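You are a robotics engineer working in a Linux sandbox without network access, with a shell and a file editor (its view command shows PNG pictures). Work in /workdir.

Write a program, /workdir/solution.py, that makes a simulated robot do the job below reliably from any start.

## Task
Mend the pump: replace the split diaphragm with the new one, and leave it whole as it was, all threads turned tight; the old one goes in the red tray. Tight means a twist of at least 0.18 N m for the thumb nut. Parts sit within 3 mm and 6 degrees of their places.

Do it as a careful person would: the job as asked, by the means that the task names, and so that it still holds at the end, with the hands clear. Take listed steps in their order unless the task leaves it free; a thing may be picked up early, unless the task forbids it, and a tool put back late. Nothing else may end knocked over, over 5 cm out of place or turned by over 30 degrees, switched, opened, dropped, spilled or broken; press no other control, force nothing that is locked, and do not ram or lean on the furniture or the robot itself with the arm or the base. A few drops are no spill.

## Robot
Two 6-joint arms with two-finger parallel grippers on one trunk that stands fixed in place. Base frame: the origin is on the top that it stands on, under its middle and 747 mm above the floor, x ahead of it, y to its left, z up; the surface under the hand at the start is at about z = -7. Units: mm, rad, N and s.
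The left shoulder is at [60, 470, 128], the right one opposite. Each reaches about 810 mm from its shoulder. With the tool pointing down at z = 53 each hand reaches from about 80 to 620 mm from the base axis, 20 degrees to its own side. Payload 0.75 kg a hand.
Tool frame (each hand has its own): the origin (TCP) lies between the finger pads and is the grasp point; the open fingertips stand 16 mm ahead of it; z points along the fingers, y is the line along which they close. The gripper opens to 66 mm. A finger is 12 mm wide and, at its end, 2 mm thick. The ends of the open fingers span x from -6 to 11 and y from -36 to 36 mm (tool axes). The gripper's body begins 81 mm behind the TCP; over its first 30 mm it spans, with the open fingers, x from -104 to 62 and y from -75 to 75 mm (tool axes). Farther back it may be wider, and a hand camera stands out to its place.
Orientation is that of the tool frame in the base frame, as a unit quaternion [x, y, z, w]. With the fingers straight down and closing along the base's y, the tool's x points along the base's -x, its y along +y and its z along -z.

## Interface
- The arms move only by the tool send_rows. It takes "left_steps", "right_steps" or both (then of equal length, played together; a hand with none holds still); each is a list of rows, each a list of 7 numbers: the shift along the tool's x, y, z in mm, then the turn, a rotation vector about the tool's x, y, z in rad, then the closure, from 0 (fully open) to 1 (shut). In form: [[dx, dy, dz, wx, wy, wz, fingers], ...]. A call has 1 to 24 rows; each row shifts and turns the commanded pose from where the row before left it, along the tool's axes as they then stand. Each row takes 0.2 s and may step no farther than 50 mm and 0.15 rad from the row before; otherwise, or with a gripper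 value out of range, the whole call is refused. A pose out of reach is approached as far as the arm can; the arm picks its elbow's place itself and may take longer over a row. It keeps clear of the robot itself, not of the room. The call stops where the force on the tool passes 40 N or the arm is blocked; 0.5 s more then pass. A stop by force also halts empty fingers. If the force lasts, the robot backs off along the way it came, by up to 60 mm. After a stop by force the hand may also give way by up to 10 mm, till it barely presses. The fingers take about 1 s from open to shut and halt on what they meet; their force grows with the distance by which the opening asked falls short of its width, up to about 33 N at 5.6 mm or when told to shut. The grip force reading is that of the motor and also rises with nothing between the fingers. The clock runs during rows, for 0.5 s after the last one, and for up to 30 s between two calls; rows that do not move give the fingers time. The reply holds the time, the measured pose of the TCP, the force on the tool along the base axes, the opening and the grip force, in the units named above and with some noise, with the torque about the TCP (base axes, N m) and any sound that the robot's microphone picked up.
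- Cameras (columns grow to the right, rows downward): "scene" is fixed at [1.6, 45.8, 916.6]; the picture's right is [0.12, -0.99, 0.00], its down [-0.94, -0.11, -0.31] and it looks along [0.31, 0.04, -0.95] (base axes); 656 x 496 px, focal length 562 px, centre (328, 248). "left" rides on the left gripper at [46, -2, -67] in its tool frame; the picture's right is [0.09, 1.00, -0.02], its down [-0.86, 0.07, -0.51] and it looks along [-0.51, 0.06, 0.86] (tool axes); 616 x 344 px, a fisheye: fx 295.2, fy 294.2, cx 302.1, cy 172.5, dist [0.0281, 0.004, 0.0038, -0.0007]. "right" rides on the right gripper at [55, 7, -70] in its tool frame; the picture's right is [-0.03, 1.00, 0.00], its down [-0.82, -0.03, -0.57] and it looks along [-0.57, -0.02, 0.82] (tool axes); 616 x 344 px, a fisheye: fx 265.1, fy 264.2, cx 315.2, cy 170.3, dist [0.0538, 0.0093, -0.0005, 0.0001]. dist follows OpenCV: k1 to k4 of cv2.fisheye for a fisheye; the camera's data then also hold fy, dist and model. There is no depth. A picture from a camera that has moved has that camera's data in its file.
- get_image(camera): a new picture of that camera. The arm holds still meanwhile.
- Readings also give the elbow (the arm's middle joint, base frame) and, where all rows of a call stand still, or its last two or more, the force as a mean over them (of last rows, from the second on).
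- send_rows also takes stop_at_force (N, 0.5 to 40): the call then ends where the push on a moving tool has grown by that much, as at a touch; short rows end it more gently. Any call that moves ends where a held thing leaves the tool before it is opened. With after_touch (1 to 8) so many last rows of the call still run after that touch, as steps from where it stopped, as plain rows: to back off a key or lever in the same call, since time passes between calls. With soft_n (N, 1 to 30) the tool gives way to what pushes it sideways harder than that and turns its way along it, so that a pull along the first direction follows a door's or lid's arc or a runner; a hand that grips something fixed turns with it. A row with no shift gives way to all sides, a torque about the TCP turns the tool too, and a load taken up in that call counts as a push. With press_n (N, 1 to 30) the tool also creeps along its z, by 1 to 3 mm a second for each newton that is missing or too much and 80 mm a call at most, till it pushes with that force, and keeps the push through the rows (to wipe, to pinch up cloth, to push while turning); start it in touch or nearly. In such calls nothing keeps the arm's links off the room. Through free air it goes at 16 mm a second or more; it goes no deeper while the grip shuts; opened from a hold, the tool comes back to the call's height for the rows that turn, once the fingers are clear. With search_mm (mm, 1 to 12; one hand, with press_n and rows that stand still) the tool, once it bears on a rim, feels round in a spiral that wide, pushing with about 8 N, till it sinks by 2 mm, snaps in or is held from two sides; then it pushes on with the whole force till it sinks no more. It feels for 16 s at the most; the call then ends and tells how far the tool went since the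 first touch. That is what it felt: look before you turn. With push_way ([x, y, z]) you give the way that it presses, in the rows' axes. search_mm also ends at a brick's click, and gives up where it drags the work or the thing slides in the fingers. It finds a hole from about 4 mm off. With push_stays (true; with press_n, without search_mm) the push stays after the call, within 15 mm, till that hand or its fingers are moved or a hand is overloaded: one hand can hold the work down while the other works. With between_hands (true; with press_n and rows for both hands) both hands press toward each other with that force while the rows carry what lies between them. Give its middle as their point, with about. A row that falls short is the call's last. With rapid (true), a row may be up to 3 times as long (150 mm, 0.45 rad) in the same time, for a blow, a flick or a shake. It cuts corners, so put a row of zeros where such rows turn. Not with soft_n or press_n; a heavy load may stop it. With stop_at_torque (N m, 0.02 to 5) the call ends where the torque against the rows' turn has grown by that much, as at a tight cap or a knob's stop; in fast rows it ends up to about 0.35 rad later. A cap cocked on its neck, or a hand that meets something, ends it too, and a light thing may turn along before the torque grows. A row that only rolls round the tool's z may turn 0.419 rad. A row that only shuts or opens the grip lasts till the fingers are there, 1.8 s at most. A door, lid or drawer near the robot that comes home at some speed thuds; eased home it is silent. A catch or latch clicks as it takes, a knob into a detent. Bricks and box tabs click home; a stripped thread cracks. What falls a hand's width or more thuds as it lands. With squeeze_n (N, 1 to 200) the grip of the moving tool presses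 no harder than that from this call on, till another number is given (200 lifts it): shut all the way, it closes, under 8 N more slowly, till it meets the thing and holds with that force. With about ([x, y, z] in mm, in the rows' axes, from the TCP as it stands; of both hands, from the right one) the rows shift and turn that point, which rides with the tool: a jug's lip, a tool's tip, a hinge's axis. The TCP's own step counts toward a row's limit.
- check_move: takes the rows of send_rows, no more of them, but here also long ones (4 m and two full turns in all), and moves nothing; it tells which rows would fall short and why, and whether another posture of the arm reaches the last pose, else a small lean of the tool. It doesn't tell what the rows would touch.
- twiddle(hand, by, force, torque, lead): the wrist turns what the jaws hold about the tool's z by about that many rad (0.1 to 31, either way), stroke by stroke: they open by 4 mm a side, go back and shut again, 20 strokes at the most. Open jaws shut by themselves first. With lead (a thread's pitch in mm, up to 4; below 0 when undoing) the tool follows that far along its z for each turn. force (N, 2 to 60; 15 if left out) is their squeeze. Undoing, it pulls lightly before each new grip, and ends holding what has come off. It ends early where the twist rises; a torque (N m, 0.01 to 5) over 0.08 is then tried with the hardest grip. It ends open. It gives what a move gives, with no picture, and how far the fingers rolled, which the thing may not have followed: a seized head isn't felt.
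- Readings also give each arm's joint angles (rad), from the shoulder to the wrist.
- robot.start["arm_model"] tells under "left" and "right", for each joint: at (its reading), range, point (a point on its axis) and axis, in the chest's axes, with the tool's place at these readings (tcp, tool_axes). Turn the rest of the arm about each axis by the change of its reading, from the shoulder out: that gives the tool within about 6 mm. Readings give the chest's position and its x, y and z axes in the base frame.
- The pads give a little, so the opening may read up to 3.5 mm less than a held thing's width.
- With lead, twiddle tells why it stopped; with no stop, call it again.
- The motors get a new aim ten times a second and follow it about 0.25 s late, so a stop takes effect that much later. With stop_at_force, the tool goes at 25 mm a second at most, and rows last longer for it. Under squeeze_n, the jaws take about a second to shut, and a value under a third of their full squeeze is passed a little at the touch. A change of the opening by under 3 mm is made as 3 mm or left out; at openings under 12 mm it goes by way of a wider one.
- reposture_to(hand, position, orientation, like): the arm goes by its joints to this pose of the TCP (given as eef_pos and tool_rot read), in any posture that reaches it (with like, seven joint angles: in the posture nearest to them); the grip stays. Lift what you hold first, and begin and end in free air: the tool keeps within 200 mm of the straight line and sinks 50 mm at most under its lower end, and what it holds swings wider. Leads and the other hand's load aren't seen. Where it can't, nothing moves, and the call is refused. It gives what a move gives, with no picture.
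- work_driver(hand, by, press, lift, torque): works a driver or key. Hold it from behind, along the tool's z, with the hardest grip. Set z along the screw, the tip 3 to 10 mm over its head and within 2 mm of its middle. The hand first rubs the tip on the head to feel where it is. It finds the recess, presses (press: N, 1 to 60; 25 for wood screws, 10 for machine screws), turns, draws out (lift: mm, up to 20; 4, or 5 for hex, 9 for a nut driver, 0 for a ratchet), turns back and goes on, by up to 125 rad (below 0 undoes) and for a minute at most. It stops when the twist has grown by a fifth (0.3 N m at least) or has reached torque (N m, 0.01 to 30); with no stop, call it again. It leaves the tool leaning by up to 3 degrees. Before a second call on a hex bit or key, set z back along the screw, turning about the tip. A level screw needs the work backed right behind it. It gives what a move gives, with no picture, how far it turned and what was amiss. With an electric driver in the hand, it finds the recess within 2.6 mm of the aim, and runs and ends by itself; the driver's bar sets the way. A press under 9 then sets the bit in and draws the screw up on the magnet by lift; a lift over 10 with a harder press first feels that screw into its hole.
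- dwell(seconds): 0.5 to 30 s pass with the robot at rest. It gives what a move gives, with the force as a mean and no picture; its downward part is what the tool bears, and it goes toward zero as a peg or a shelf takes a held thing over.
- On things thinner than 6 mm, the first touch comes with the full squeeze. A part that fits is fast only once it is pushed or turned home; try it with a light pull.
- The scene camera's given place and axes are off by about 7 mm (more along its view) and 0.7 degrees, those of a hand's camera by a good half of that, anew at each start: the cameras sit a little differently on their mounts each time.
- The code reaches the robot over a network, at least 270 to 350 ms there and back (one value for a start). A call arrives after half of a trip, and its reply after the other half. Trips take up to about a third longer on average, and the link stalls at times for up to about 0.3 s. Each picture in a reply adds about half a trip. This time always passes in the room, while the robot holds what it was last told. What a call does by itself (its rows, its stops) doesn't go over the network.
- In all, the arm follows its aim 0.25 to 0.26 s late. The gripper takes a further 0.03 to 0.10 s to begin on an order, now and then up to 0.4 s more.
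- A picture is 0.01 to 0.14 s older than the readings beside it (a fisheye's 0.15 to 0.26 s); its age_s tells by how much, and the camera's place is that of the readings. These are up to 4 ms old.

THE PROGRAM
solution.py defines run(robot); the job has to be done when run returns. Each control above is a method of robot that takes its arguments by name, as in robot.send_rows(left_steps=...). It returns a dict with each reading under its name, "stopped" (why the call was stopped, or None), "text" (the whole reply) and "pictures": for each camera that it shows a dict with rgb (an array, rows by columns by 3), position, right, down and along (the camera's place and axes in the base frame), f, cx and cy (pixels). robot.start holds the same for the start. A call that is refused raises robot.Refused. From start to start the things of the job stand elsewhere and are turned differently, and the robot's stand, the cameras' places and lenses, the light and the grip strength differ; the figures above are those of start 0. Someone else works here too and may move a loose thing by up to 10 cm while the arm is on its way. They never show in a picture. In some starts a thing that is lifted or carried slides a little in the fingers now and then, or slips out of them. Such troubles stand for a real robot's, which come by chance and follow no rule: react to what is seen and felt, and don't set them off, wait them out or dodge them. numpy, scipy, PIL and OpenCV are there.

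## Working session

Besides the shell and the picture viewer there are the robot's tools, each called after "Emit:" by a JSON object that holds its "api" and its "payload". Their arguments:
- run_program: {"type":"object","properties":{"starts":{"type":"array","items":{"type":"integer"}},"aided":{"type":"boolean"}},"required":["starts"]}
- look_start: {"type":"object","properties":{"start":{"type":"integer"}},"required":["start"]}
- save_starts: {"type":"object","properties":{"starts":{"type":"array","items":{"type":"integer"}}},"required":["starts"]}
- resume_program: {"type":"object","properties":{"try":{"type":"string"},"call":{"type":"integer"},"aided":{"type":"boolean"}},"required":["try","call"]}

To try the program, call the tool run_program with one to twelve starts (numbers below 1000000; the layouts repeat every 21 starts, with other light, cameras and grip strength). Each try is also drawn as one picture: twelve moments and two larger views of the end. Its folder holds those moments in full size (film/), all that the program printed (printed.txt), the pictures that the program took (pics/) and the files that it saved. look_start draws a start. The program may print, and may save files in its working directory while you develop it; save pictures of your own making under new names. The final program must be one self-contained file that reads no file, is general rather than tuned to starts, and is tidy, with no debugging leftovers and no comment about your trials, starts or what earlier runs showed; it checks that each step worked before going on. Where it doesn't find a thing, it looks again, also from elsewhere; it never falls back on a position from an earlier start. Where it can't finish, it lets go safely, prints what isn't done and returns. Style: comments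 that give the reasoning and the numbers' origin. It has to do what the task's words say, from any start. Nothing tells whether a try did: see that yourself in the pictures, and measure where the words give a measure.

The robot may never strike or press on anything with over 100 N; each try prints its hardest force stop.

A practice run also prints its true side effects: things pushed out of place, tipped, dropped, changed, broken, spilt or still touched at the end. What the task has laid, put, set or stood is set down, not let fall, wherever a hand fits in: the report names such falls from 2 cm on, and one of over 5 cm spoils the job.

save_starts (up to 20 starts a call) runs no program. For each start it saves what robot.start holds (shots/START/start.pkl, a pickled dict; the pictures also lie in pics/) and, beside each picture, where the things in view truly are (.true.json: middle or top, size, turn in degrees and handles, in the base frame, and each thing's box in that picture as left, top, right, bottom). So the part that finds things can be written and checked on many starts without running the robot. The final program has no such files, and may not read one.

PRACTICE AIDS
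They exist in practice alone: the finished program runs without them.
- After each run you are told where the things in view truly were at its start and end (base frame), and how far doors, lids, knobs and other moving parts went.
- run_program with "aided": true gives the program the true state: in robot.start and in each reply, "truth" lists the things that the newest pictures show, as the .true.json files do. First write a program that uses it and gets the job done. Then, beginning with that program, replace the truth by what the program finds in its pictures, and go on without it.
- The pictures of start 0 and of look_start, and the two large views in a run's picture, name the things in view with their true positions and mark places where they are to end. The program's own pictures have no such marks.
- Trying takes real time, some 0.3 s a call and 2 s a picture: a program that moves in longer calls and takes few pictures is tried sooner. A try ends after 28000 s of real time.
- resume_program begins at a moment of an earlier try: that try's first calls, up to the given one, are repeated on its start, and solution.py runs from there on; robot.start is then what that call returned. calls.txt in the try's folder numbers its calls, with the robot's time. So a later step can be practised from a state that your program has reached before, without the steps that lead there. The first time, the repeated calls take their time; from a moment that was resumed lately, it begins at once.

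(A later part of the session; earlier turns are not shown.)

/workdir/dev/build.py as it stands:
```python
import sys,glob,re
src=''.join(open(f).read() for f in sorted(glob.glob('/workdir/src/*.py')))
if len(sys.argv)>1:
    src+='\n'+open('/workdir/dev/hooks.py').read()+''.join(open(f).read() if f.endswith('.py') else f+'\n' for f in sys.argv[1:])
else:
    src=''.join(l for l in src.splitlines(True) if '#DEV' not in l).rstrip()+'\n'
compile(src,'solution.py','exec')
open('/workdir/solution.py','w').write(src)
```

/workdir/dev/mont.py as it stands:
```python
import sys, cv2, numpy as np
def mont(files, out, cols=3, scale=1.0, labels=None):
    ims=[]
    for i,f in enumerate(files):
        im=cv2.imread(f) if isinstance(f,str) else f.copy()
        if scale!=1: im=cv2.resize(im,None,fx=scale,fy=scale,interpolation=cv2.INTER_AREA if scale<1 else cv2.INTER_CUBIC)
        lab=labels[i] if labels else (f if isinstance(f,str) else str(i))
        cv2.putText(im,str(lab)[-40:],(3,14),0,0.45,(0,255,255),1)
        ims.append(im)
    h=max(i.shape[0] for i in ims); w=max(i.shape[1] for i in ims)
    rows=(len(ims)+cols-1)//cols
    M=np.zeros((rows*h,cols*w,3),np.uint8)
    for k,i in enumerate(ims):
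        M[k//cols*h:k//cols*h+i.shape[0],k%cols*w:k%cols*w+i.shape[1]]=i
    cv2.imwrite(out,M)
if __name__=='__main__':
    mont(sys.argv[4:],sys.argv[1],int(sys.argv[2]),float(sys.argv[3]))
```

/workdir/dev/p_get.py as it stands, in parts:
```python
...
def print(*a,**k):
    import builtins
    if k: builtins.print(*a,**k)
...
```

Emit:
{"api": "run_program", "payload": {"starts": [746,747,748,749,750,751,752,753,754,755,756,757]}}

```text
start 746: the program ran to its end; ended at 1731 s after 767 calls; force stops 0; side effects: none; picture: runs/076_start746/film.png
truly, at the start (base frame, mm): 
truly, at the end (base frame, mm): 
The pump is mended, both nuts are tight, and the old diaphragm is in the tray.

start 747: the program ran to its end; ended at 1676 s after 749 calls; force stops 0; side effects: none; picture: runs/076_start747/film.png
truly, at the start (base frame, mm): air pump middle [269.0, 51.0, 38.0], turned -11.0 degrees; pump cover middle [275.0, 49.0, 38.0], turned -11.0 degrees; new diaphragm middle [265.0, 330.0, 20.0], turned -111.0 degrees; thumb nut middle [204.0, 63.0, 71.0], turned -11.0 degrees; thumb nut middle [346.0, 36.0, 72.0], turned -167.0 degrees; scrap top [237.0, -82.0, 4.0], turned -74.0 degrees; air pump leaflet middle [488.0, 203.0, 132.0], turned -94.0 degrees; red tray middle [237.0, -82.0, 11.0], turned -74.0 degrees; spares board middle [275.0, 359.0, 4.0], turned -114.0 degrees; teal t-shirt middle [324.0, -380.0, 35.0], its own corners (two of the hem, then the upper outer ends) [[346.0, -441.0, 1.0], [301.0, -389.0, 1.0], [340.0, -275.0, 1.0], [364.0, -358.0, 1.0]], the middle of its top edge [347.0, -365.0, 76.0], 17% lying open
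truly, at the end (base frame, mm): air pump middle [266.0, 59.0, 38.0], turned -13.0 degrees; pump cover middle [273.0, 57.0, 38.0], turned -12.0 degrees; thumb nut middle [202.0, 73.0, 71.0], turned -101.0 degrees; thumb nut middle [343.0, 42.0, 71.0], turned -72.0 degrees; split diaphragm middle [243.0, -91.0, 16.0], turned 91.0 degrees; scrap top [237.0, -83.0, 4.0], turned -74.0 degrees; orange towel middle [375.0, 599.0, 21.0], its own corners [[283.0, 612.0, 1.0], [320.0, 521.0, 0.0], [386.0, 479.0, 2.0], [470.0, 669.0, 0.0]], 23% lying open; teal t-shirt middle [324.0, -380.0, 35.0], its own corners (two of the hem, then the upper outer ends) [[346.0, -441.0, 1.0], [301.0, -389.0, 1.0], [340.0, -275.0, 1.0], [364.0, -358.0, 1.0]], the middle of its top edge [347.0, -365.0, 76.0], 17% lying open; spares board middle [275.0, 359.0, 4.0], turned -115.0 degrees; temple leaflet middle [285.0, -935.0, 132.0], turned -92.0 degrees; sponge filter leaflet middle [490.0, -944.0, 132.0], turned -92.0 degrees
The pump is mended, both nuts are tight, and the old diaphragm is in the tray.

start 748: the program ran to its end; ended at 1585 s after 726 calls; force stops 0; side effects: none; picture: runs/076_start748/film.png
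truly, at the start (base frame, mm): air pump middle [211.0, 103.0, 35.0], turned -76.0 degrees; pump cover middle [212.0, 98.0, 35.0], turned -76.0 degrees; new diaphragm middle [310.0, 295.0, 19.0], turned 6.0 degrees; thumb nut middle [196.0, 163.0, 67.0], turned 70.0 degrees; thumb nut middle [228.0, 33.0, 66.0], turned -76.0 degrees; scrap top [300.0, -113.0, 3.0], turned 20.0 degrees; air pump leaflet middle [517.0, -23.0, 132.0], turned -96.0 degrees; red tray middle [300.0, -113.0, 10.0], turned 20.0 degrees; spares board middle [304.0, 318.0, 4.0], turned -105.0 degrees; orange towel middle [403.0, 545.0, 20.0], its own corners [[311.0, 561.0, 0.0], [346.0, 468.0, 0.0], [410.0, 424.0, 2.0], [500.0, 613.0, 0.0]], 23% lying open; teal t-shirt middle [325.0, -433.0, 34.0], its own corners (two of the hem, then the upper outer ends) [[345.0, -494.0, 1.0], [301.0, -440.0, 1.0], [343.0, -328.0, 1.0], [365.0, -411.0, 0.0]], the middle of its top edge [347.0, -418.0, 76.0], 17% lying open
truly, at the end (base frame, mm): air pump middle [206.0, 110.0, 35.0], turned -80.0 degrees; pump cover middle [208.0, 105.0, 35.0], turned -79.0 degrees; thumb nut middle [195.0, 170.0, 66.0], turned 88.0 degrees; thumb nut middle [220.0, 39.0, 66.0], turned 133.0 degrees; split diaphragm middle [310.0, -120.0, 14.0], turned -161.0 degrees; scrap top [300.0, -115.0, 3.0], turned 20.0 degrees; teal t-shirt middle [325.0, -433.0, 34.0], its own corners (two of the hem, then the upper outer ends) [[345.0, -494.0, 1.0], [301.0, -440.0, 1.0], [343.0, -328.0, 1.0], [365.0, -411.0, 0.0]], the middle of its top edge [347.0, -418.0, 76.0], 17% lying open; orange towel middle [403.0, 545.0, 20.0], its own corners [[311.0, 561.0, 0.0], [346.0, 468.0, 0.0], [410.0, 424.0, 2.0], [500.0, 613.0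, 0.0]], 23% lying open; spares board middle [304.0, 318.0, 4.0], turned -105.0 degrees; temple leaflet middle [270.0, -986.0, 132.0], turned -94.0 degrees
The pump is mended, both nuts are tight, and the old diaphragm is in the tray.

start 749: the program ran to its end; ended at 1674 s after 747 calls; force stops 0; side effects: none; picture: runs/076_start749/film.png
truly, at the start (base frame, mm): air pump middle [226.0, 153.0, 36.0], turned -14.0 degrees; pump cover middle [232.0, 151.0, 37.0], turned -14.0 degrees; new diaphragm middle [317.0, 283.0, 11.0], turned 115.0 degrees; thumb nut middle [165.0, 169.0, 70.0], turned 167.0 degrees; thumb nut middle [299.0, 134.0, 70.0], turned 175.0 degrees; scrap top [301.0, -56.0, 4.0], turned -102.0 degrees; red tray middle [301.0, -56.0, 10.0], turned -102.0 degrees; air pump leaflet middle [491.0, 198.0, 133.0], turned -86.0 degrees; spares board middle [198.0, 357.0, 4.0], turned -141.0 degrees; orange towel middle [343.0, 593.0, 21.0], its own corners [[250.0, 604.0, 1.0], [290.0, 513.0, 1.0], [357.0, 473.0, 3.0], [437.0, 666.0, 1.0]], 23% lying open; teal t-shirt middle [316.0, -387.0, 35.0], its own corners (two of the hem, then the upper outer ends) [[339.0, -448.0, 1.0], [293.0, -396.0, 1.0], [329.0, -282.0, 1.0], [355.0, -364.0, 1.0]], the middle of its top edge [338.0, -372.0, 77.0], 17% lying open
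truly, at the end (base frame, mm): air pump middle [218.0, 160.0, 36.0], turned -15.0 degrees; pump cover middle [223.0, 160.0, 37.0], turned -15.0 degrees; thumb nut middle [157.0, 177.0, 69.0], turned 17.0 degrees; thumb nut middle [291.0, 140.0, 69.0], turned -94.0 degrees; split diaphragm middle [303.0, -56.0, 15.0], turned 3.0 degrees; scrap top [301.0, -56.0, 4.0], turned -102.0 degrees; orange towel middle [343.0, 593.0, 21.0], its own corners [[250.0, 604.0, 1.0], [290.0, 513.0, 1.0], [357.0, 473.0, 3.0], [437.0, 666.0, 1.0]], 23% lying open; teal t-shirt middle [316.0, -387.0, 35.0], its own corners (two of the hem, then the upper outer ends) [[339.0, -448.0, 1.0], [293.0, -396.0, 1.0], [329.0, -282.0, 1.0], [355.0, -364.0, 1.0]], the middle of its top edge [338.0, -372.0, 77.0], 17% lying open; spares board middle [198.0, 357.0, 4.0], turned -141.0 degrees; temple leaflet middle [290.0, -943.0, 133.0], turned -91.0 degrees; sponge filter leaflet middle [495.0, -947.0, 133.0], turned -91.0 degrees
The pump is mended, both nuts are tight, and the old diaphragm is in the tray.

start 750: the program ran to its end; ended at 1716 s after 812 calls; force stops 0; side effects: none; picture: runs/076_start750/film.png
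truly, at the start (base frame, mm): 
truly, at the end (base frame, mm): 
The pump is mended, both nuts are tight, and the old diaphragm is in the tray.

start 751: the program ran to its end; ended at 1638 s after 734 calls; force stops 0; side effects: none; picture: runs/076_start751/film.png
truly, at the start (base frame, mm): air pump middle [266.0, 65.0, 30.0], turned -95.0 degrees; pump cover middle [266.0, 59.0, 30.0], turned -95.0 degrees; new diaphragm middle [143.0, 303.0, 5.0], turned 42.0 degrees; thumb nut middle [272.0, 128.0, 62.0], turned -95.0 degrees; thumb nut middle [260.0, -11.0, 62.0], turned -95.0 degrees; scrap top [353.0, -90.0, -3.0], turned -84.0 degrees; air pump leaflet middle [507.0, 96.0, 126.0], turned -88.0 degrees; red tray middle [353.0, -90.0, 3.0], turned -84.0 degrees; spares board middle [248.0, 372.0, -3.0], turned -142.0 degrees; teal t-shirt middle [445.0, -371.0, 28.0], its own corners (two of the hem, then the upper outer ends) [[479.0, -426.0, -6.0], [424.0, -384.0, -6.0], [438.0, -265.0, -6.0], [479.0, -341.0, -6.0]], the middle of its top edge [463.0, -352.0, 70.0], 17% lying open; orange towel middle [291.0, 598.0, 14.0], its own corners [[198.0, 591.0, -6.0], [254.0, 509.0, -6.0], [327.0, 482.0, -4.0], [370.0, 686.0, -6.0]], 23% lying open
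truly, at the end (base frame, mm): air pump middle [264.0, 71.0, 30.0], turned -95.0 degrees; pump cover middle [264.0, 67.0, 30.0], turned -95.0 degrees; thumb nut middle [270.0, 135.0, 62.0], turned 110.0 degrees; thumb nut middle [257.0, -4.0, 62.0], turned -172.0 degrees; split diaphragm middle [353.0, -92.0, 8.0], turned -99.0 degrees; scrap top [353.0, -90.0, -3.0], turned -84.0 degrees; orange towel middle [291.0, 598.0, 14.0], its own corners [[198.0, 591.0, -6.0], [254.0, 509.0, -6.0], [327.0, 482.0, -4.0], [370.0, 686.0, -6.0]], 23% lying open; spares board middle [248.0, 372.0, -3.0], turned -142.0 degrees; teal t-shirt middle [445.0, -371.0, 28.0], its own corners (two of the hem, then the upper outer ends) [[479.0, -426.0, -6.0], [424.0, -384.0, -6.0], [438.0, -265.0, -6.0], [479.0, -341.0, -6.0]], the middle of its top edge [463.0, -352.0, 70.0], 17% lying open; temple leaflet middle [522.0, -922.0, 126.0], turned -81.0 degrees
The pump is mended, both nuts are tight, and the old diaphragm is in the tray.

start 752: the program ran to its end; ended at 1540 s after 690 calls; force stops 0; side effects: none; picture: runs/076_start752/film.png
truly, at the start (base frame, mm): air pump middle [215.0, 65.0, 35.0], turned -72.0 degrees; pump cover middle [217.0, 59.0, 36.0], turned -72.0 degrees; new diaphragm middle [313.0, 370.0, 9.0], turned -102.0 degrees; thumb nut middle [195.0, 127.0, 68.0], turned -72.0 degrees; thumb nut middle [239.0, -8.0, 69.0], turned -131.0 degrees; scrap top [356.0, -136.0, 1.0], turned -80.0 degrees; spares board middle [251.0, 265.0, 2.0], turned -19.0 degrees; red tray middle [356.0, -136.0, 8.0], turned -80.0 degrees; air pump leaflet middle [548.0, 44.0, 130.0], turned -96.0 degrees; orange towel middle [401.0, 548.0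, 19.0], its own corners [[308.0, 553.0, -1.0], [353.0, 465.0, -2.0], [422.0, 429.0, 0.0], [491.0, 626.0, -2.0]], 23% lying open
truly, at the end (base frame, mm): air pump middle [211.0, 71.0, 35.0], turned -73.0 degrees; pump cover middle [214.0, 66.0, 35.0], turned -72.0 degrees; thumb nut middle [192.0, 133.0, 68.0], turned -136.0 degrees; thumb nut middle [234.0, -2.0, 68.0], turned 26.0 degrees; split diaphragm middle [343.0, -127.0, 13.0], turned -156.0 degrees; scrap top [356.0, -136.0, 1.0], turned -80.0 degrees; orange towel middle [401.0, 548.0, 19.0], its own corners [[308.0, 553.0, -1.0], [353.0, 465.0, -2.0], [422.0, 429.0, 0.0], [491.0, 626.0, -2.0]], 23% lying open; teal t-shirt middle [432.0, -432.0, 33.0], its own corners (two of the hem, then the upper outer ends) [[459.0, -491.0, -1.0], [410.0, -443.0, -1.0], [439.0, -326.0, -1.0], [470.0, -407.0, -1.0]], the middle of its top edge [453.0, -416.0, 74.0], 17% lying open; spares board middle [251.0, 265.0, 2.0], turned -19.0 degrees
The pump is mended, both nuts are tight, and the old diaphragm is in the tray.

start 753: the program ran to its end; ended at 1604 s after 705 calls; force stops 0; side effects: none; picture: runs/076_start753/film.png
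truly, at the start (base frame, mm): 
truly, at the end (base frame, mm): 
The pump is mended, both nuts are tight, and the old diaphragm is in the tray.

start 754: the program ran to its end; ended at 1744 s after 759 calls; force stops 0; side effects: none; picture: runs/076_start754/film.png
truly, at the start (base frame, mm): air pump middle [223.0, 130.0, 33.0], turned -80.0 degrees; pump cover middle [224.0, 124.0, 34.0], turned -80.0 degrees; new diaphragm middle [404.0, 409.0, 8.0], turned -175.0 degrees; thumb nut middle [212.0, 191.0, 65.0], turned -80.0 degrees; thumb nut middle [236.0, 57.0, 66.0], turned -25.0 degrees; scrap top [262.0, -49.0, 1.0], turned -93.0 degrees; red tray middle [262.0, -49.0, 8.0], turned -93.0 degrees; air pump leaflet middle [542.0, 182.0, 130.0], turned -98.0 degrees; spares board middle [241.0, 409.0, 1.0], turned 45.0 degrees; orange towel middle [409.0, 634.0, 18.0], its own corners [[317.0, 653.0, -2.0], [349.0, 559.0, -2.0], [411.0, 513.0, 0.0], [508.0, 697.0, -2.0]], 23% lying open; teal t-shirt middle [292.0, -340.0, 32.0], its own corners (two of the hem, then the upper outer ends) [[310.0, -403.0, -2.0], [269.0, -347.0, -2.0], [315.0, -236.0, -1.0], [334.0, -320.0, -2.0]], the middle of its top edge [315.0, -327.0, 74.0], 17% lying open
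truly, at the end (base frame, mm): air pump middle [222.0, 134.0, 33.0], turned -79.0 degrees; pump cover middle [224.0, 127.0, 34.0], turned -79.0 degrees; thumb nut middle [210.0, 195.0, 65.0], turned -128.0 degrees; thumb nut middle [237.0, 61.0, 65.0], turned -100.0 degrees; split diaphragm middle [261.0, -50.0, 12.0], turned 155.0 degrees; scrap top [262.0, -49.0, 1.0], turned -93.0 degrees; orange towel middle [409.0, 634.0, 18.0], its own corners [[317.0, 653.0, -2.0], [349.0, 559.0, -2.0], [411.0, 513.0, 0.0], [508.0, 697.0, -2.0]], 23% lying open; spares board middle [241.0, 409.0, 1.0], turned 45.0 degrees; teal t-shirt middle [292.0, -340.0, 32.0], its own corners (two of the hem, then the upper outer ends) [[310.0, -403.0, -2.0], [269.0, -347.0, -2.0], [315.0, -236.0, -1.0], [334.0, -320.0, -2.0]], the middle of its top edge [315.0, -327.0, 74.0], 17% lying open; temple leaflet middle [216.0, -891.0, 130.0], turned -96.0 degrees; sponge filter leaflet middle [420.0, -914.0, 130.0], turned -96.0 degrees
The pump is mended, both nuts are tight, and the old diaphragm is in the tray.

start 755: the program ran to its end; ended at 1578 s after 690 calls; force stops 0; side effects: none; picture: runs/076_start755/film.png
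truly, at the start (base frame, mm): air pump middle [297.0, 82.0, 31.0], turned -139.0 degrees; pump cover middle [293.0, 78.0, 32.0], turned -139.0 degrees; new diaphragm middle [341.0, 201.0, 7.0], turned -129.0 degrees; thumb nut middle [344.0, 123.0, 63.0], turned -139.0 degrees; thumb nut middle [241.0, 34.0, 63.0], turned -139.0 degrees; scrap top [289.0, -102.0, -1.0], turned -70.0 degrees; red tray middle [289.0, -102.0, 6.0], turned -70.0 degrees; air pump leaflet middle [513.0, 50.0, 128.0], turned -83.0 degrees; spares board middle [226.0, 304.0, 0.0], turned -37.0 degrees; teal t-shirt middle [402.0, -430.0, 30.0], its own corners (two of the hem, then the upper outer ends) [[434.0, -487.0, -3.0], [381.0, -442.0, -3.0], [400.0, -324.0, -3.0], [438.0, -401.0, -4.0]], the middle of its top edge [422.0, -412.0, 72.0], 17% lying open; orange towel middle [291.0, 545.0, 17.0], its own corners [[198.0, 542.0, -4.0], [250.0, 458.0, -4.0], [321.0, 427.0, -2.0], [373.0, 629.0, -4.0]], 23% lying open
truly, at the end (base frame, mm): air pump middle [292.0, 90.0, 31.0], turned -133.0 degrees; pump cover middle [287.0, 87.0, 32.0], turned -133.0 degrees; thumb nut middle [334.0, 136.0, 63.0], turned 32.0 degrees; thumb nut middle [242.0, 36.0, 63.0], turned -79.0 degrees; split diaphragm middle [293.0, -109.0, 11.0], turned -142.0 degrees; scrap top [289.0, -102.0, -1.0], turned -70.0 degrees; orange towel middle [291.0, 545.0, 17.0], its own corners [[198.0, 542.0, -4.0], [250.0, 458.0, -4.0], [321.0, 427.0, -2.0], [373.0, 629.0, -4.0]], 23% lying open; teal t-shirt middle [402.0, -430.0, 30.0], its own corners (two of the hem, then the upper outer ends) [[434.0, -487.0, -3.0], [381.0, -442.0, -3.0], [400.0, -324.0, -3.0], [438.0, -401.0, -4.0]], the middle of its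 top edge [422.0, -412.0, 72.0], 17% lying open; spares board middle [226.0, 304.0, 0.0], turned -37.0 degrees
The pump is mended, both nuts are tight, and the old diaphragm is in the tray.

start 756: the program ran to its end; ended at 2012 s after 924 calls; force stops 0; side effects: none; picture: runs/076_start756/film.png
truly, at the start (base frame, mm): air pump middle [225.0, 37.0, 27.0], turned -74.0 degrees; pump cover middle [226.0, 32.0, 27.0], turned -74.0 degrees; new diaphragm middle [301.0, 301.0, 4.0], turned 143.0 degrees; thumb nut middle [208.0, 93.0, 57.0], turned -32.0 degrees; thumb nut middle [244.0, -30.0, 58.0], turned -79.0 degrees; scrap top [379.0, -33.0, -3.0], turned 60.0 degrees; red tray middle [379.0, -33.0, 3.0], turned 60.0 degrees; air pump leaflet middle [590.0, 83.0, 126.0], turned -101.0 degrees; spares board middle [410.0, 329.0, -3.0], turned -56.0 degrees; teal t-shirt middle [295.0, -407.0, 28.0], its own corners (two of the hem, then the upper outer ends) [[305.0, -471.0, -6.0], [271.0, -411.0, -6.0], [329.0, -307.0, -6.0], [338.0, -393.0, -6.0]], the middle of its top edge [319.0, -397.0, 70.0], 17% lying open
truly, at the end (base frame, mm): air pump middle [221.0, 46.0, 27.0], turned -74.0 degrees; pump cover middle [223.0, 41.0, 27.0], turned -74.0 degrees; thumb nut middle [205.0, 102.0, 56.0], turned 163.0 degrees; thumb nut middle [240.0, -21.0, 56.0], turned -137.0 degrees; split diaphragm middle [368.0, -43.0, 7.0], turned -104.0 degrees; scrap top [378.0, -31.0, -3.0], turned 61.0 degrees; teal t-shirt middle [295.0, -407.0, 28.0], its own corners (two of the hem, then the upper outer ends) [[305.0, -471.0, -6.0], [271.0, -411.0, -6.0], [329.0, -307.0, -6.0], [338.0, -393.0, -6.0]], the middle of its top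 edge [319.0, -397.0, 70.0], 17% lying open; orange towel middle [527.0, 546.0, 14.0], its own corners [[438.0, 576.0, -6.0], [459.0, 478.0, -6.0], [515.0, 425.0, -4.0], [633.0, 597.0, -6.0]], 23% lying open; spares board middle [410.0, 329.0, -3.0], turned -56.0 degrees; temple leaflet middle [153.0, -945.0, 126.0], turned -103.0 degrees; sponge filter leaflet middle [352.0, -992.0, 126.0], turned -103.0 degrees
The pump is mended, both nuts are tight, and the old diaphragm is in the tray.

start 757: the program ran to its end; ended at 1818 s after 831 calls; force stops 1, the hardest at 45 N; side effects: none; picture: runs/076_start757/film.png
truly, at the start (base frame, mm): air pump middle [193.0, 204.0, 32.0], turned -52.0 degrees; pump cover middle [197.0, 199.0, 33.0], turned -52.0 degrees; new diaphragm middle [204.0, 479.0, 8.0], turned 135.0 degrees; thumb nut middle [156.0, 252.0, 63.0], turned 58.0 degrees; thumb nut middle [238.0, 147.0, 65.0], turned 143.0 degrees; scrap top [213.0, -28.0, 1.0], turned 173.0 degrees; teal t-shirt middle [290.0, -323.0, 32.0], its own corners (two of the hem, then the upper outer ends) [[311.0, -385.0, -2.0], [267.0, -331.0, -2.0], [307.0, -218.0, -2.0], [331.0, -301.0, -2.0]], the middle of its top edge [313.0, -309.0, 74.0], 17% lying open; spares board middle [309.0, 401.0, 1.0], turned -122.0 degrees; air pump leaflet middle [472.0, 240.0, 130.0], turned -103.0 degrees; sponge filter leaflet middle [447.0, -890.0, 130.0], turned -93.0 degrees; orange towel middle [356.0, 656.0, 18.0], its own corners [[263.0, 670.0, -2.0], [300.0, 578.0, -2.0], [364.0, 535.0, 0.0], [452.0, 724.0, -2.0]], 23% lying open
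truly, at the end (base frame, mm): air pump middle [193.0, 204.0, 32.0], turned -52.0 degrees; pump cover middle [197.0, 199.0, 33.0], turned -51.0 degrees; thumb nut middle [156.0, 252.0, 63.0], turned 2.0 degrees; thumb nut middle [238.0, 146.0, 63.0], turned -19.0 degrees; split diaphragm middle [212.0, -71.0, 12.0], turned 127.0 degrees; scrap top [192.0, -70.0, 1.0], turned 147.0 degrees; orange towel middle [356.0, 656.0, 18.0], its own corners [[263.0, 670.0, -2.0], [300.0, 578.0, -2.0], [364.0, 535.0, 0.0], [452.0, 724.0, -2.0]], 23% lying open; spares board middle [309.0, 401.0, 1.0], turned -122.0 degrees; teal t-shirt middle [290.0, -323.0, 32.0], its own corners (two of the hem, then the upper outer ends) [[311.0, -385.0, -2.0], [267.0, -331.0, -2.0], [307.0, -218.0, -2.0], [331.0, -301.0, -2.0]], the middle of its top edge [313.0, -309.0, 74.0], 17% lying open; temple leaflet middle [243.0, -878.0, 130.0], turned -93.0 degrees; sponge filter leaflet middle [447.0, -890.0, 130.0], turned -93.0 degrees; air pump leaflet middle [472.0, 240.0, 130.0], turned -103.0 degrees
The pump is mended, both nuts are tight, and the old diaphragm is in the tray.
```

```bash
cd /workdir && ls runs/076_start757 runs/076_start757/film; ls runs/076_start757/pics | wc -l; sed -n 1,4p runs/076_start757/calls.txt | cut -c1-200; grep -n -i "force on\|passed\|left the tool" runs/076_*/calls.txt | cut -c1-250 | head; ls runs/076_start757/pics/*scene.png | xargs -n1 basename | tr '\n' ' '; python3 dev/mont.py view/a.jpg 4 0.6 $(ls runs/076_start757/pics/*scene.png | head -12)
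```

```text
runs/076_start757:
calls.txt
film
film.png
pics
printed.txt
solution.py

runs/076_start757/film:
00_0s.png
01_52s.png
02_116s.png
03_184s.png
04_287s.png
05_454s.png
06_714s.png
07_804s.png
08_995s.png
09_1223s.png
10_1520s.png
11_1818s.png
384
1 4.7 s send_rows
2 9.7 s send_rows
3 10.0 s get_image
4 22.5 s send_rows
000_scene.png 004_scene.png 009_scene.png 030_scene.png 062_scene.png 198_scene.png 296_scene.png 322_scene.png 362_scene.png 384_scene.png 
```

View /workdir/view/a.jpg

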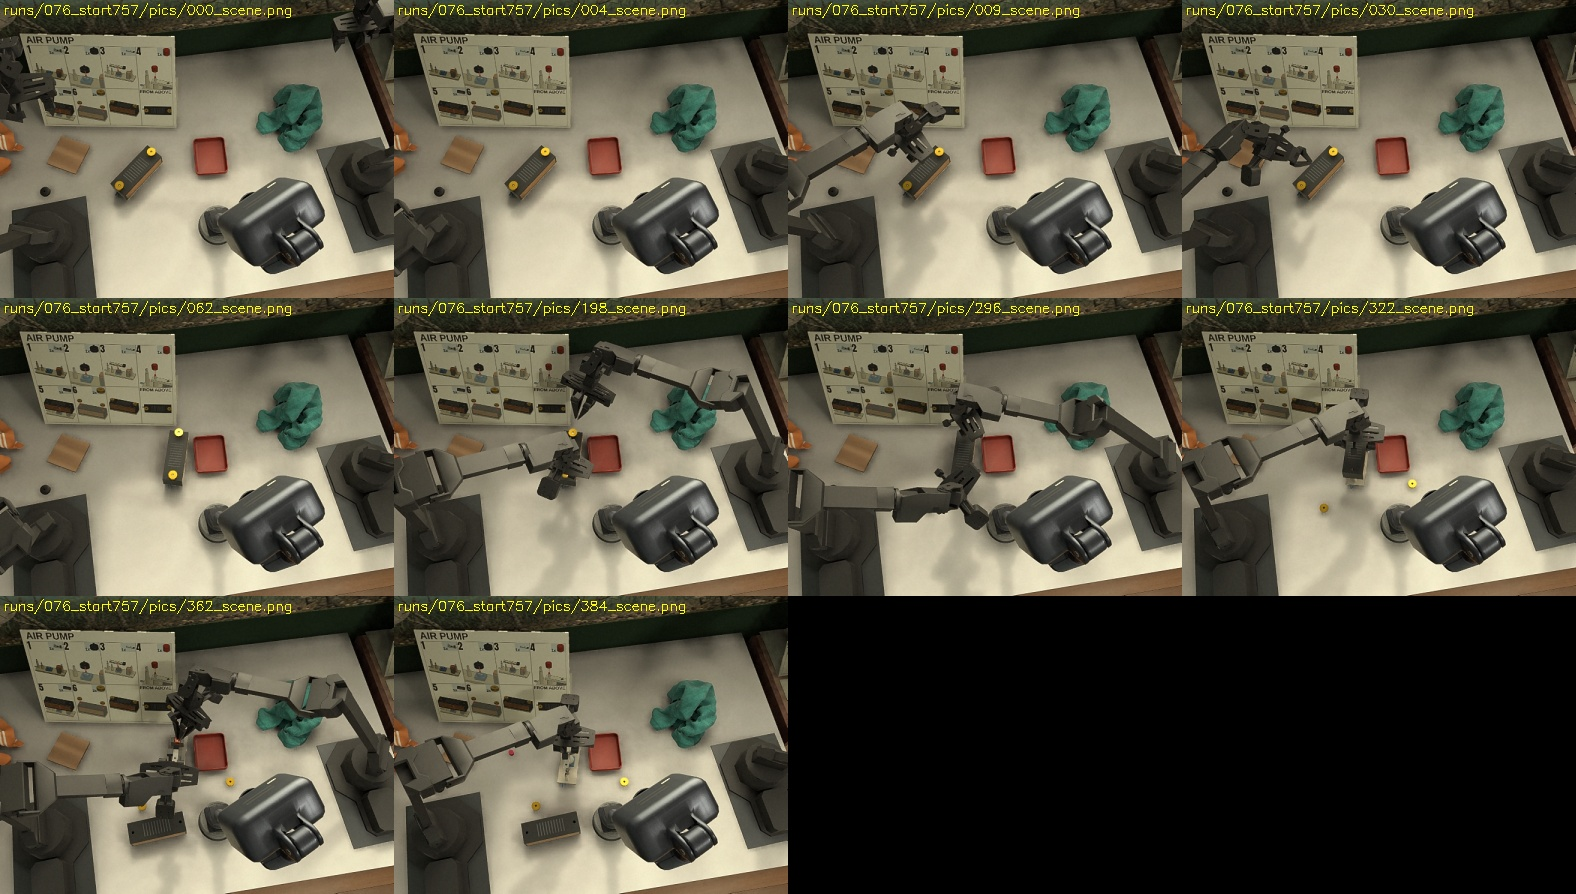

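```bash
cd /workdir && python3 -c "
import cv2;print(cv2.imread('runs/076_start757/film/07_804s.png').shape)"; python3 dev/mont.py view/a.jpg 3 0.55 runs/076_start757/film/0[6-9]* runs/076_start757/film/1*
```

```text
(400, 640, 3)
```

View /workdir/view/a.jpg

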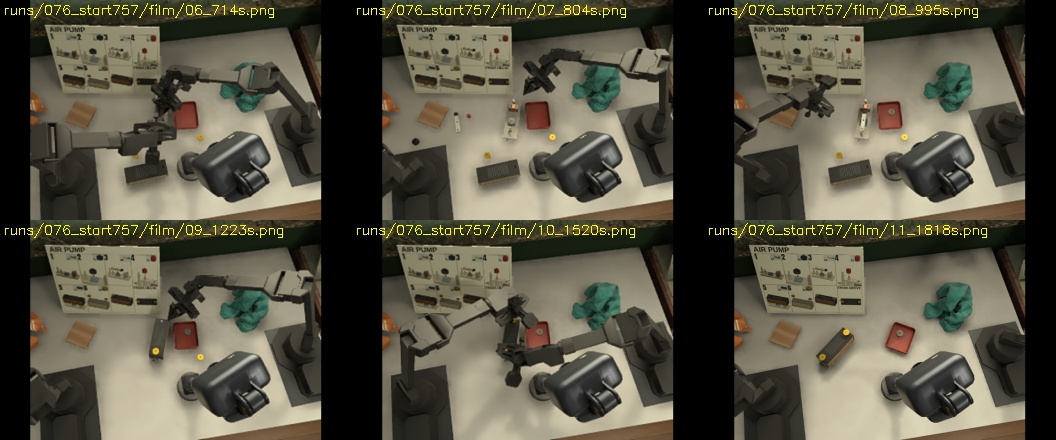

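```bash
cd /workdir && cp solution.py bak/solution_076.py && awk '$1>=770{printf "%s:%.0f%s ", $1,$2,($4=="get_image"?"P":"")}' runs/076_start757/calls.txt; echo; sed -n '/def suits/,/the nuts$/p' src/70_job.py; python3 dev/build.py "MAXFAIL=14"
```

```text
770:1703 771:1704 772:1706 773:1707 774:1709 775:1710 776:1712 777:1713 778:1714 779:1715P 780:1717 781:1720 782:1722 783:1724 784:1725 785:1727 786:1728 787:1730 788:1731 789:1733 790:1735 791:1736 792:1736P 793:1739 794:1742 795:1743 796:1745 797:1746 798:1748 799:1749 800:1751 801:1752 802:1754 803:1755P 804:1757 805:1758 806:1761 807:1767 808:1770 809:1772 810:1778 811:1782 812:1782P 813:1784 814:1785P 815:1788 816:1790 817:1792 818:1794 819:1797 820:1798P 821:1799 822:1802 823:1802P 824:1804 825:1806 826:1808 827:1810 828:1812 829:1814 830:1814P 831:1818 
    def suits(self, place, tasks):
        """Whether the hands could team up at a place for each task: a part, and those that are off by then."""
        world, memory = self.world, self.world.remember()

        def can_do(name, gone):
            world.lay("pump", place, 1)
            world.things = {other: thing for other, thing in world.things.items() if other not in gone}
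            plan = self.team(name)
            world.recall(memory)
            return plan is not None

        return all(can_do(*task) for task in tasks)

    def carry_pump(self, places, tasks):
        """Takes the pump to the first of some places that a hand can bring it to and that suits."""
        for place in places:
            ends = np.array([self.world.pose("pump"), place])[:, :3, 3]
            able = [hand for hand in self.hands if self.best_grasp(hand, "pump", place) is not None]
            if able and self.suits(place, tasks):
                hand = min(able, key=lambda hand: hand.radius(ends).max())
                log("move pump", place[:2, 3], np.degrees(heading(place)))  #DEV
                self.calibrate(hand)
                self.pick(hand, "pump", place)
                return hand.set_down([place])
        raise Failed("there is no place to carry the pump to")

    def make_room(self, tasks):
        """Carries the pump to where both hands can get at it, unless they can where it stands."""
        if not self.suits(self.world.pose("pump"), tasks):
            between_arms = np.linalg.norm(SPOTS - (220, 50), axis=2)
            yaws = np.radians([-60, -75, -45, -20, -90, -160])
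            if self.taken_from is None:
                self.taken_from = self.world.pose("pump")
            self.carry_pump(self.free_places("pump", 45, between_arms, yaws), tasks)

    def get_ready(self):
        outside = (*STUDS, "cover")
        self.make_room([*((name, gone) for name in STUDS for gone in ((), set(STUDS) - {name})),
                        ("keeper", outside), ("old diaphragm", (*outside, "keeper", "lever"))])
        for hand in self.hands:
            self.calibrate(hand)
        self.find("new diaphragm")

    def put_back(self):
        """Returns the pump to where it stood, or as near as a hand can, if it had to be carried off."""
        if self.taken_from is not None:
            shifts = [(0, 0), *circle(-22, 8)]            # well within the 5 cm and 30 degrees allowed
            self.carry_pump([at(*self.taken_from[:2, 3] + shift, self.world.table, heading(self.taken_from) + turn)
                             for turn in (0, -0.22, 0.22) for shift in shifts], [])

    # ------------------------------------------------------------ the nuts
```

Emit:
{"api": "run_program", "payload": {"starts": [757]}}

```text
start 757: the program ran to its end; ended at 1258 s after 545 calls; force stops 0; side effects: none; picture: runs/077_start757/film.png
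truly, at the start (base frame, mm): air pump middle [193.0, 204.0, 32.0], turned -52.0 degrees; pump cover middle [197.0, 199.0, 33.0], turned -52.0 degrees; new diaphragm middle [204.0, 479.0, 8.0], turned 135.0 degrees; thumb nut middle [156.0, 252.0, 63.0], turned 58.0 degrees; thumb nut middle [238.0, 147.0, 65.0], turned 143.0 degrees; scrap top [213.0, -28.0, 1.0], turned 173.0 degrees; teal t-shirt middle [290.0, -323.0, 32.0], its own corners (two of the hem, then the upper outer ends) [[311.0, -385.0, -2.0], [267.0, -331.0, -2.0], [307.0, -218.0, -2.0], [331.0, -301.0, -2.0]], the middle of its top edge [313.0, -309.0, 74.0], 17% lying open; spares board middle [309.0, 401.0, 1.0], turned -122.0 degrees; air pump leaflet middle [472.0, 240.0, 130.0], turned -103.0 degrees; sponge filter leaflet middle [447.0, -890.0, 130.0], turned -93.0 degrees; orange towel middle [356.0, 656.0, 18.0], its own corners [[263.0, 670.0, -2.0], [300.0, 578.0, -2.0], [364.0, 535.0, 0.0], [452.0, 724.0, -2.0]], 23% lying open
truly, at the end (base frame, mm): air pump middle [205.0, 88.0, 32.0], turned -14.0 degrees; pump cover middle [212.0, 87.0, 33.0], turned -13.0 degrees; new diaphragm middle [204.0, 479.0, 8.0], turned 135.0 degrees; thumb nut middle [85.0, 209.0, 3.0], turned 46.0 degrees; thumb nut middle [275.0, 71.0, 68.0], turned 134.0 degrees; scrap top [213.0, -28.0, 1.0], turned 173.0 degrees; orange towel middle [356.0, 656.0, 18.0], its own corners [[263.0, 670.0, -2.0], [300.0, 578.0, -2.0], [364.0, 535.0, 0.0], [452.0, 724.0, -2.0]], 23% lying open; spares board middle [309.0, 401.0, 1.0], turned -122.0 degrees; teal t-shirt middle [290.0, -323.0, 32.0], its own corners (two of the hem, then the upper outer ends) [[311.0, -385.0, -2.0], [267.0, -331.0, -2.0], [307.0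, -218.0, -2.0], [331.0, -301.0, -2.0]], the middle of its top edge [313.0, -309.0, 74.0], 17% lying open; temple leaflet middle [243.0, -878.0, 130.0], turned -93.0 degrees; sponge filter leaflet middle [447.0, -890.0, 130.0], turned -93.0 degrees; air pump leaflet middle [472.0, 240.0, 130.0], turned -103.0 degrees
238 something is in the way of the right hand
278 something is in the way of the right hand
330 the left hand has run into something or lost its grip
371 the far nut does not come up with the fingers
412 the far nut does not come up with the fingers
454 the far nut does not come up with the fingers
495 the far nut does not come up with the fingers
536 the far nut does not come up with the fingers
Could not take the far nut off: the far nut does not come up with the fingers.
Not done: take the far nut off; take the cover off; look into the pump; take the keeper out; take the lever out; take the old diaphragm out; put the old diaphragm in the tray; fit the new diaphragm; fit the lever; fit the keeper; fit the cover; screw the near nut tight; screw the far nut tight; put the pump back
```

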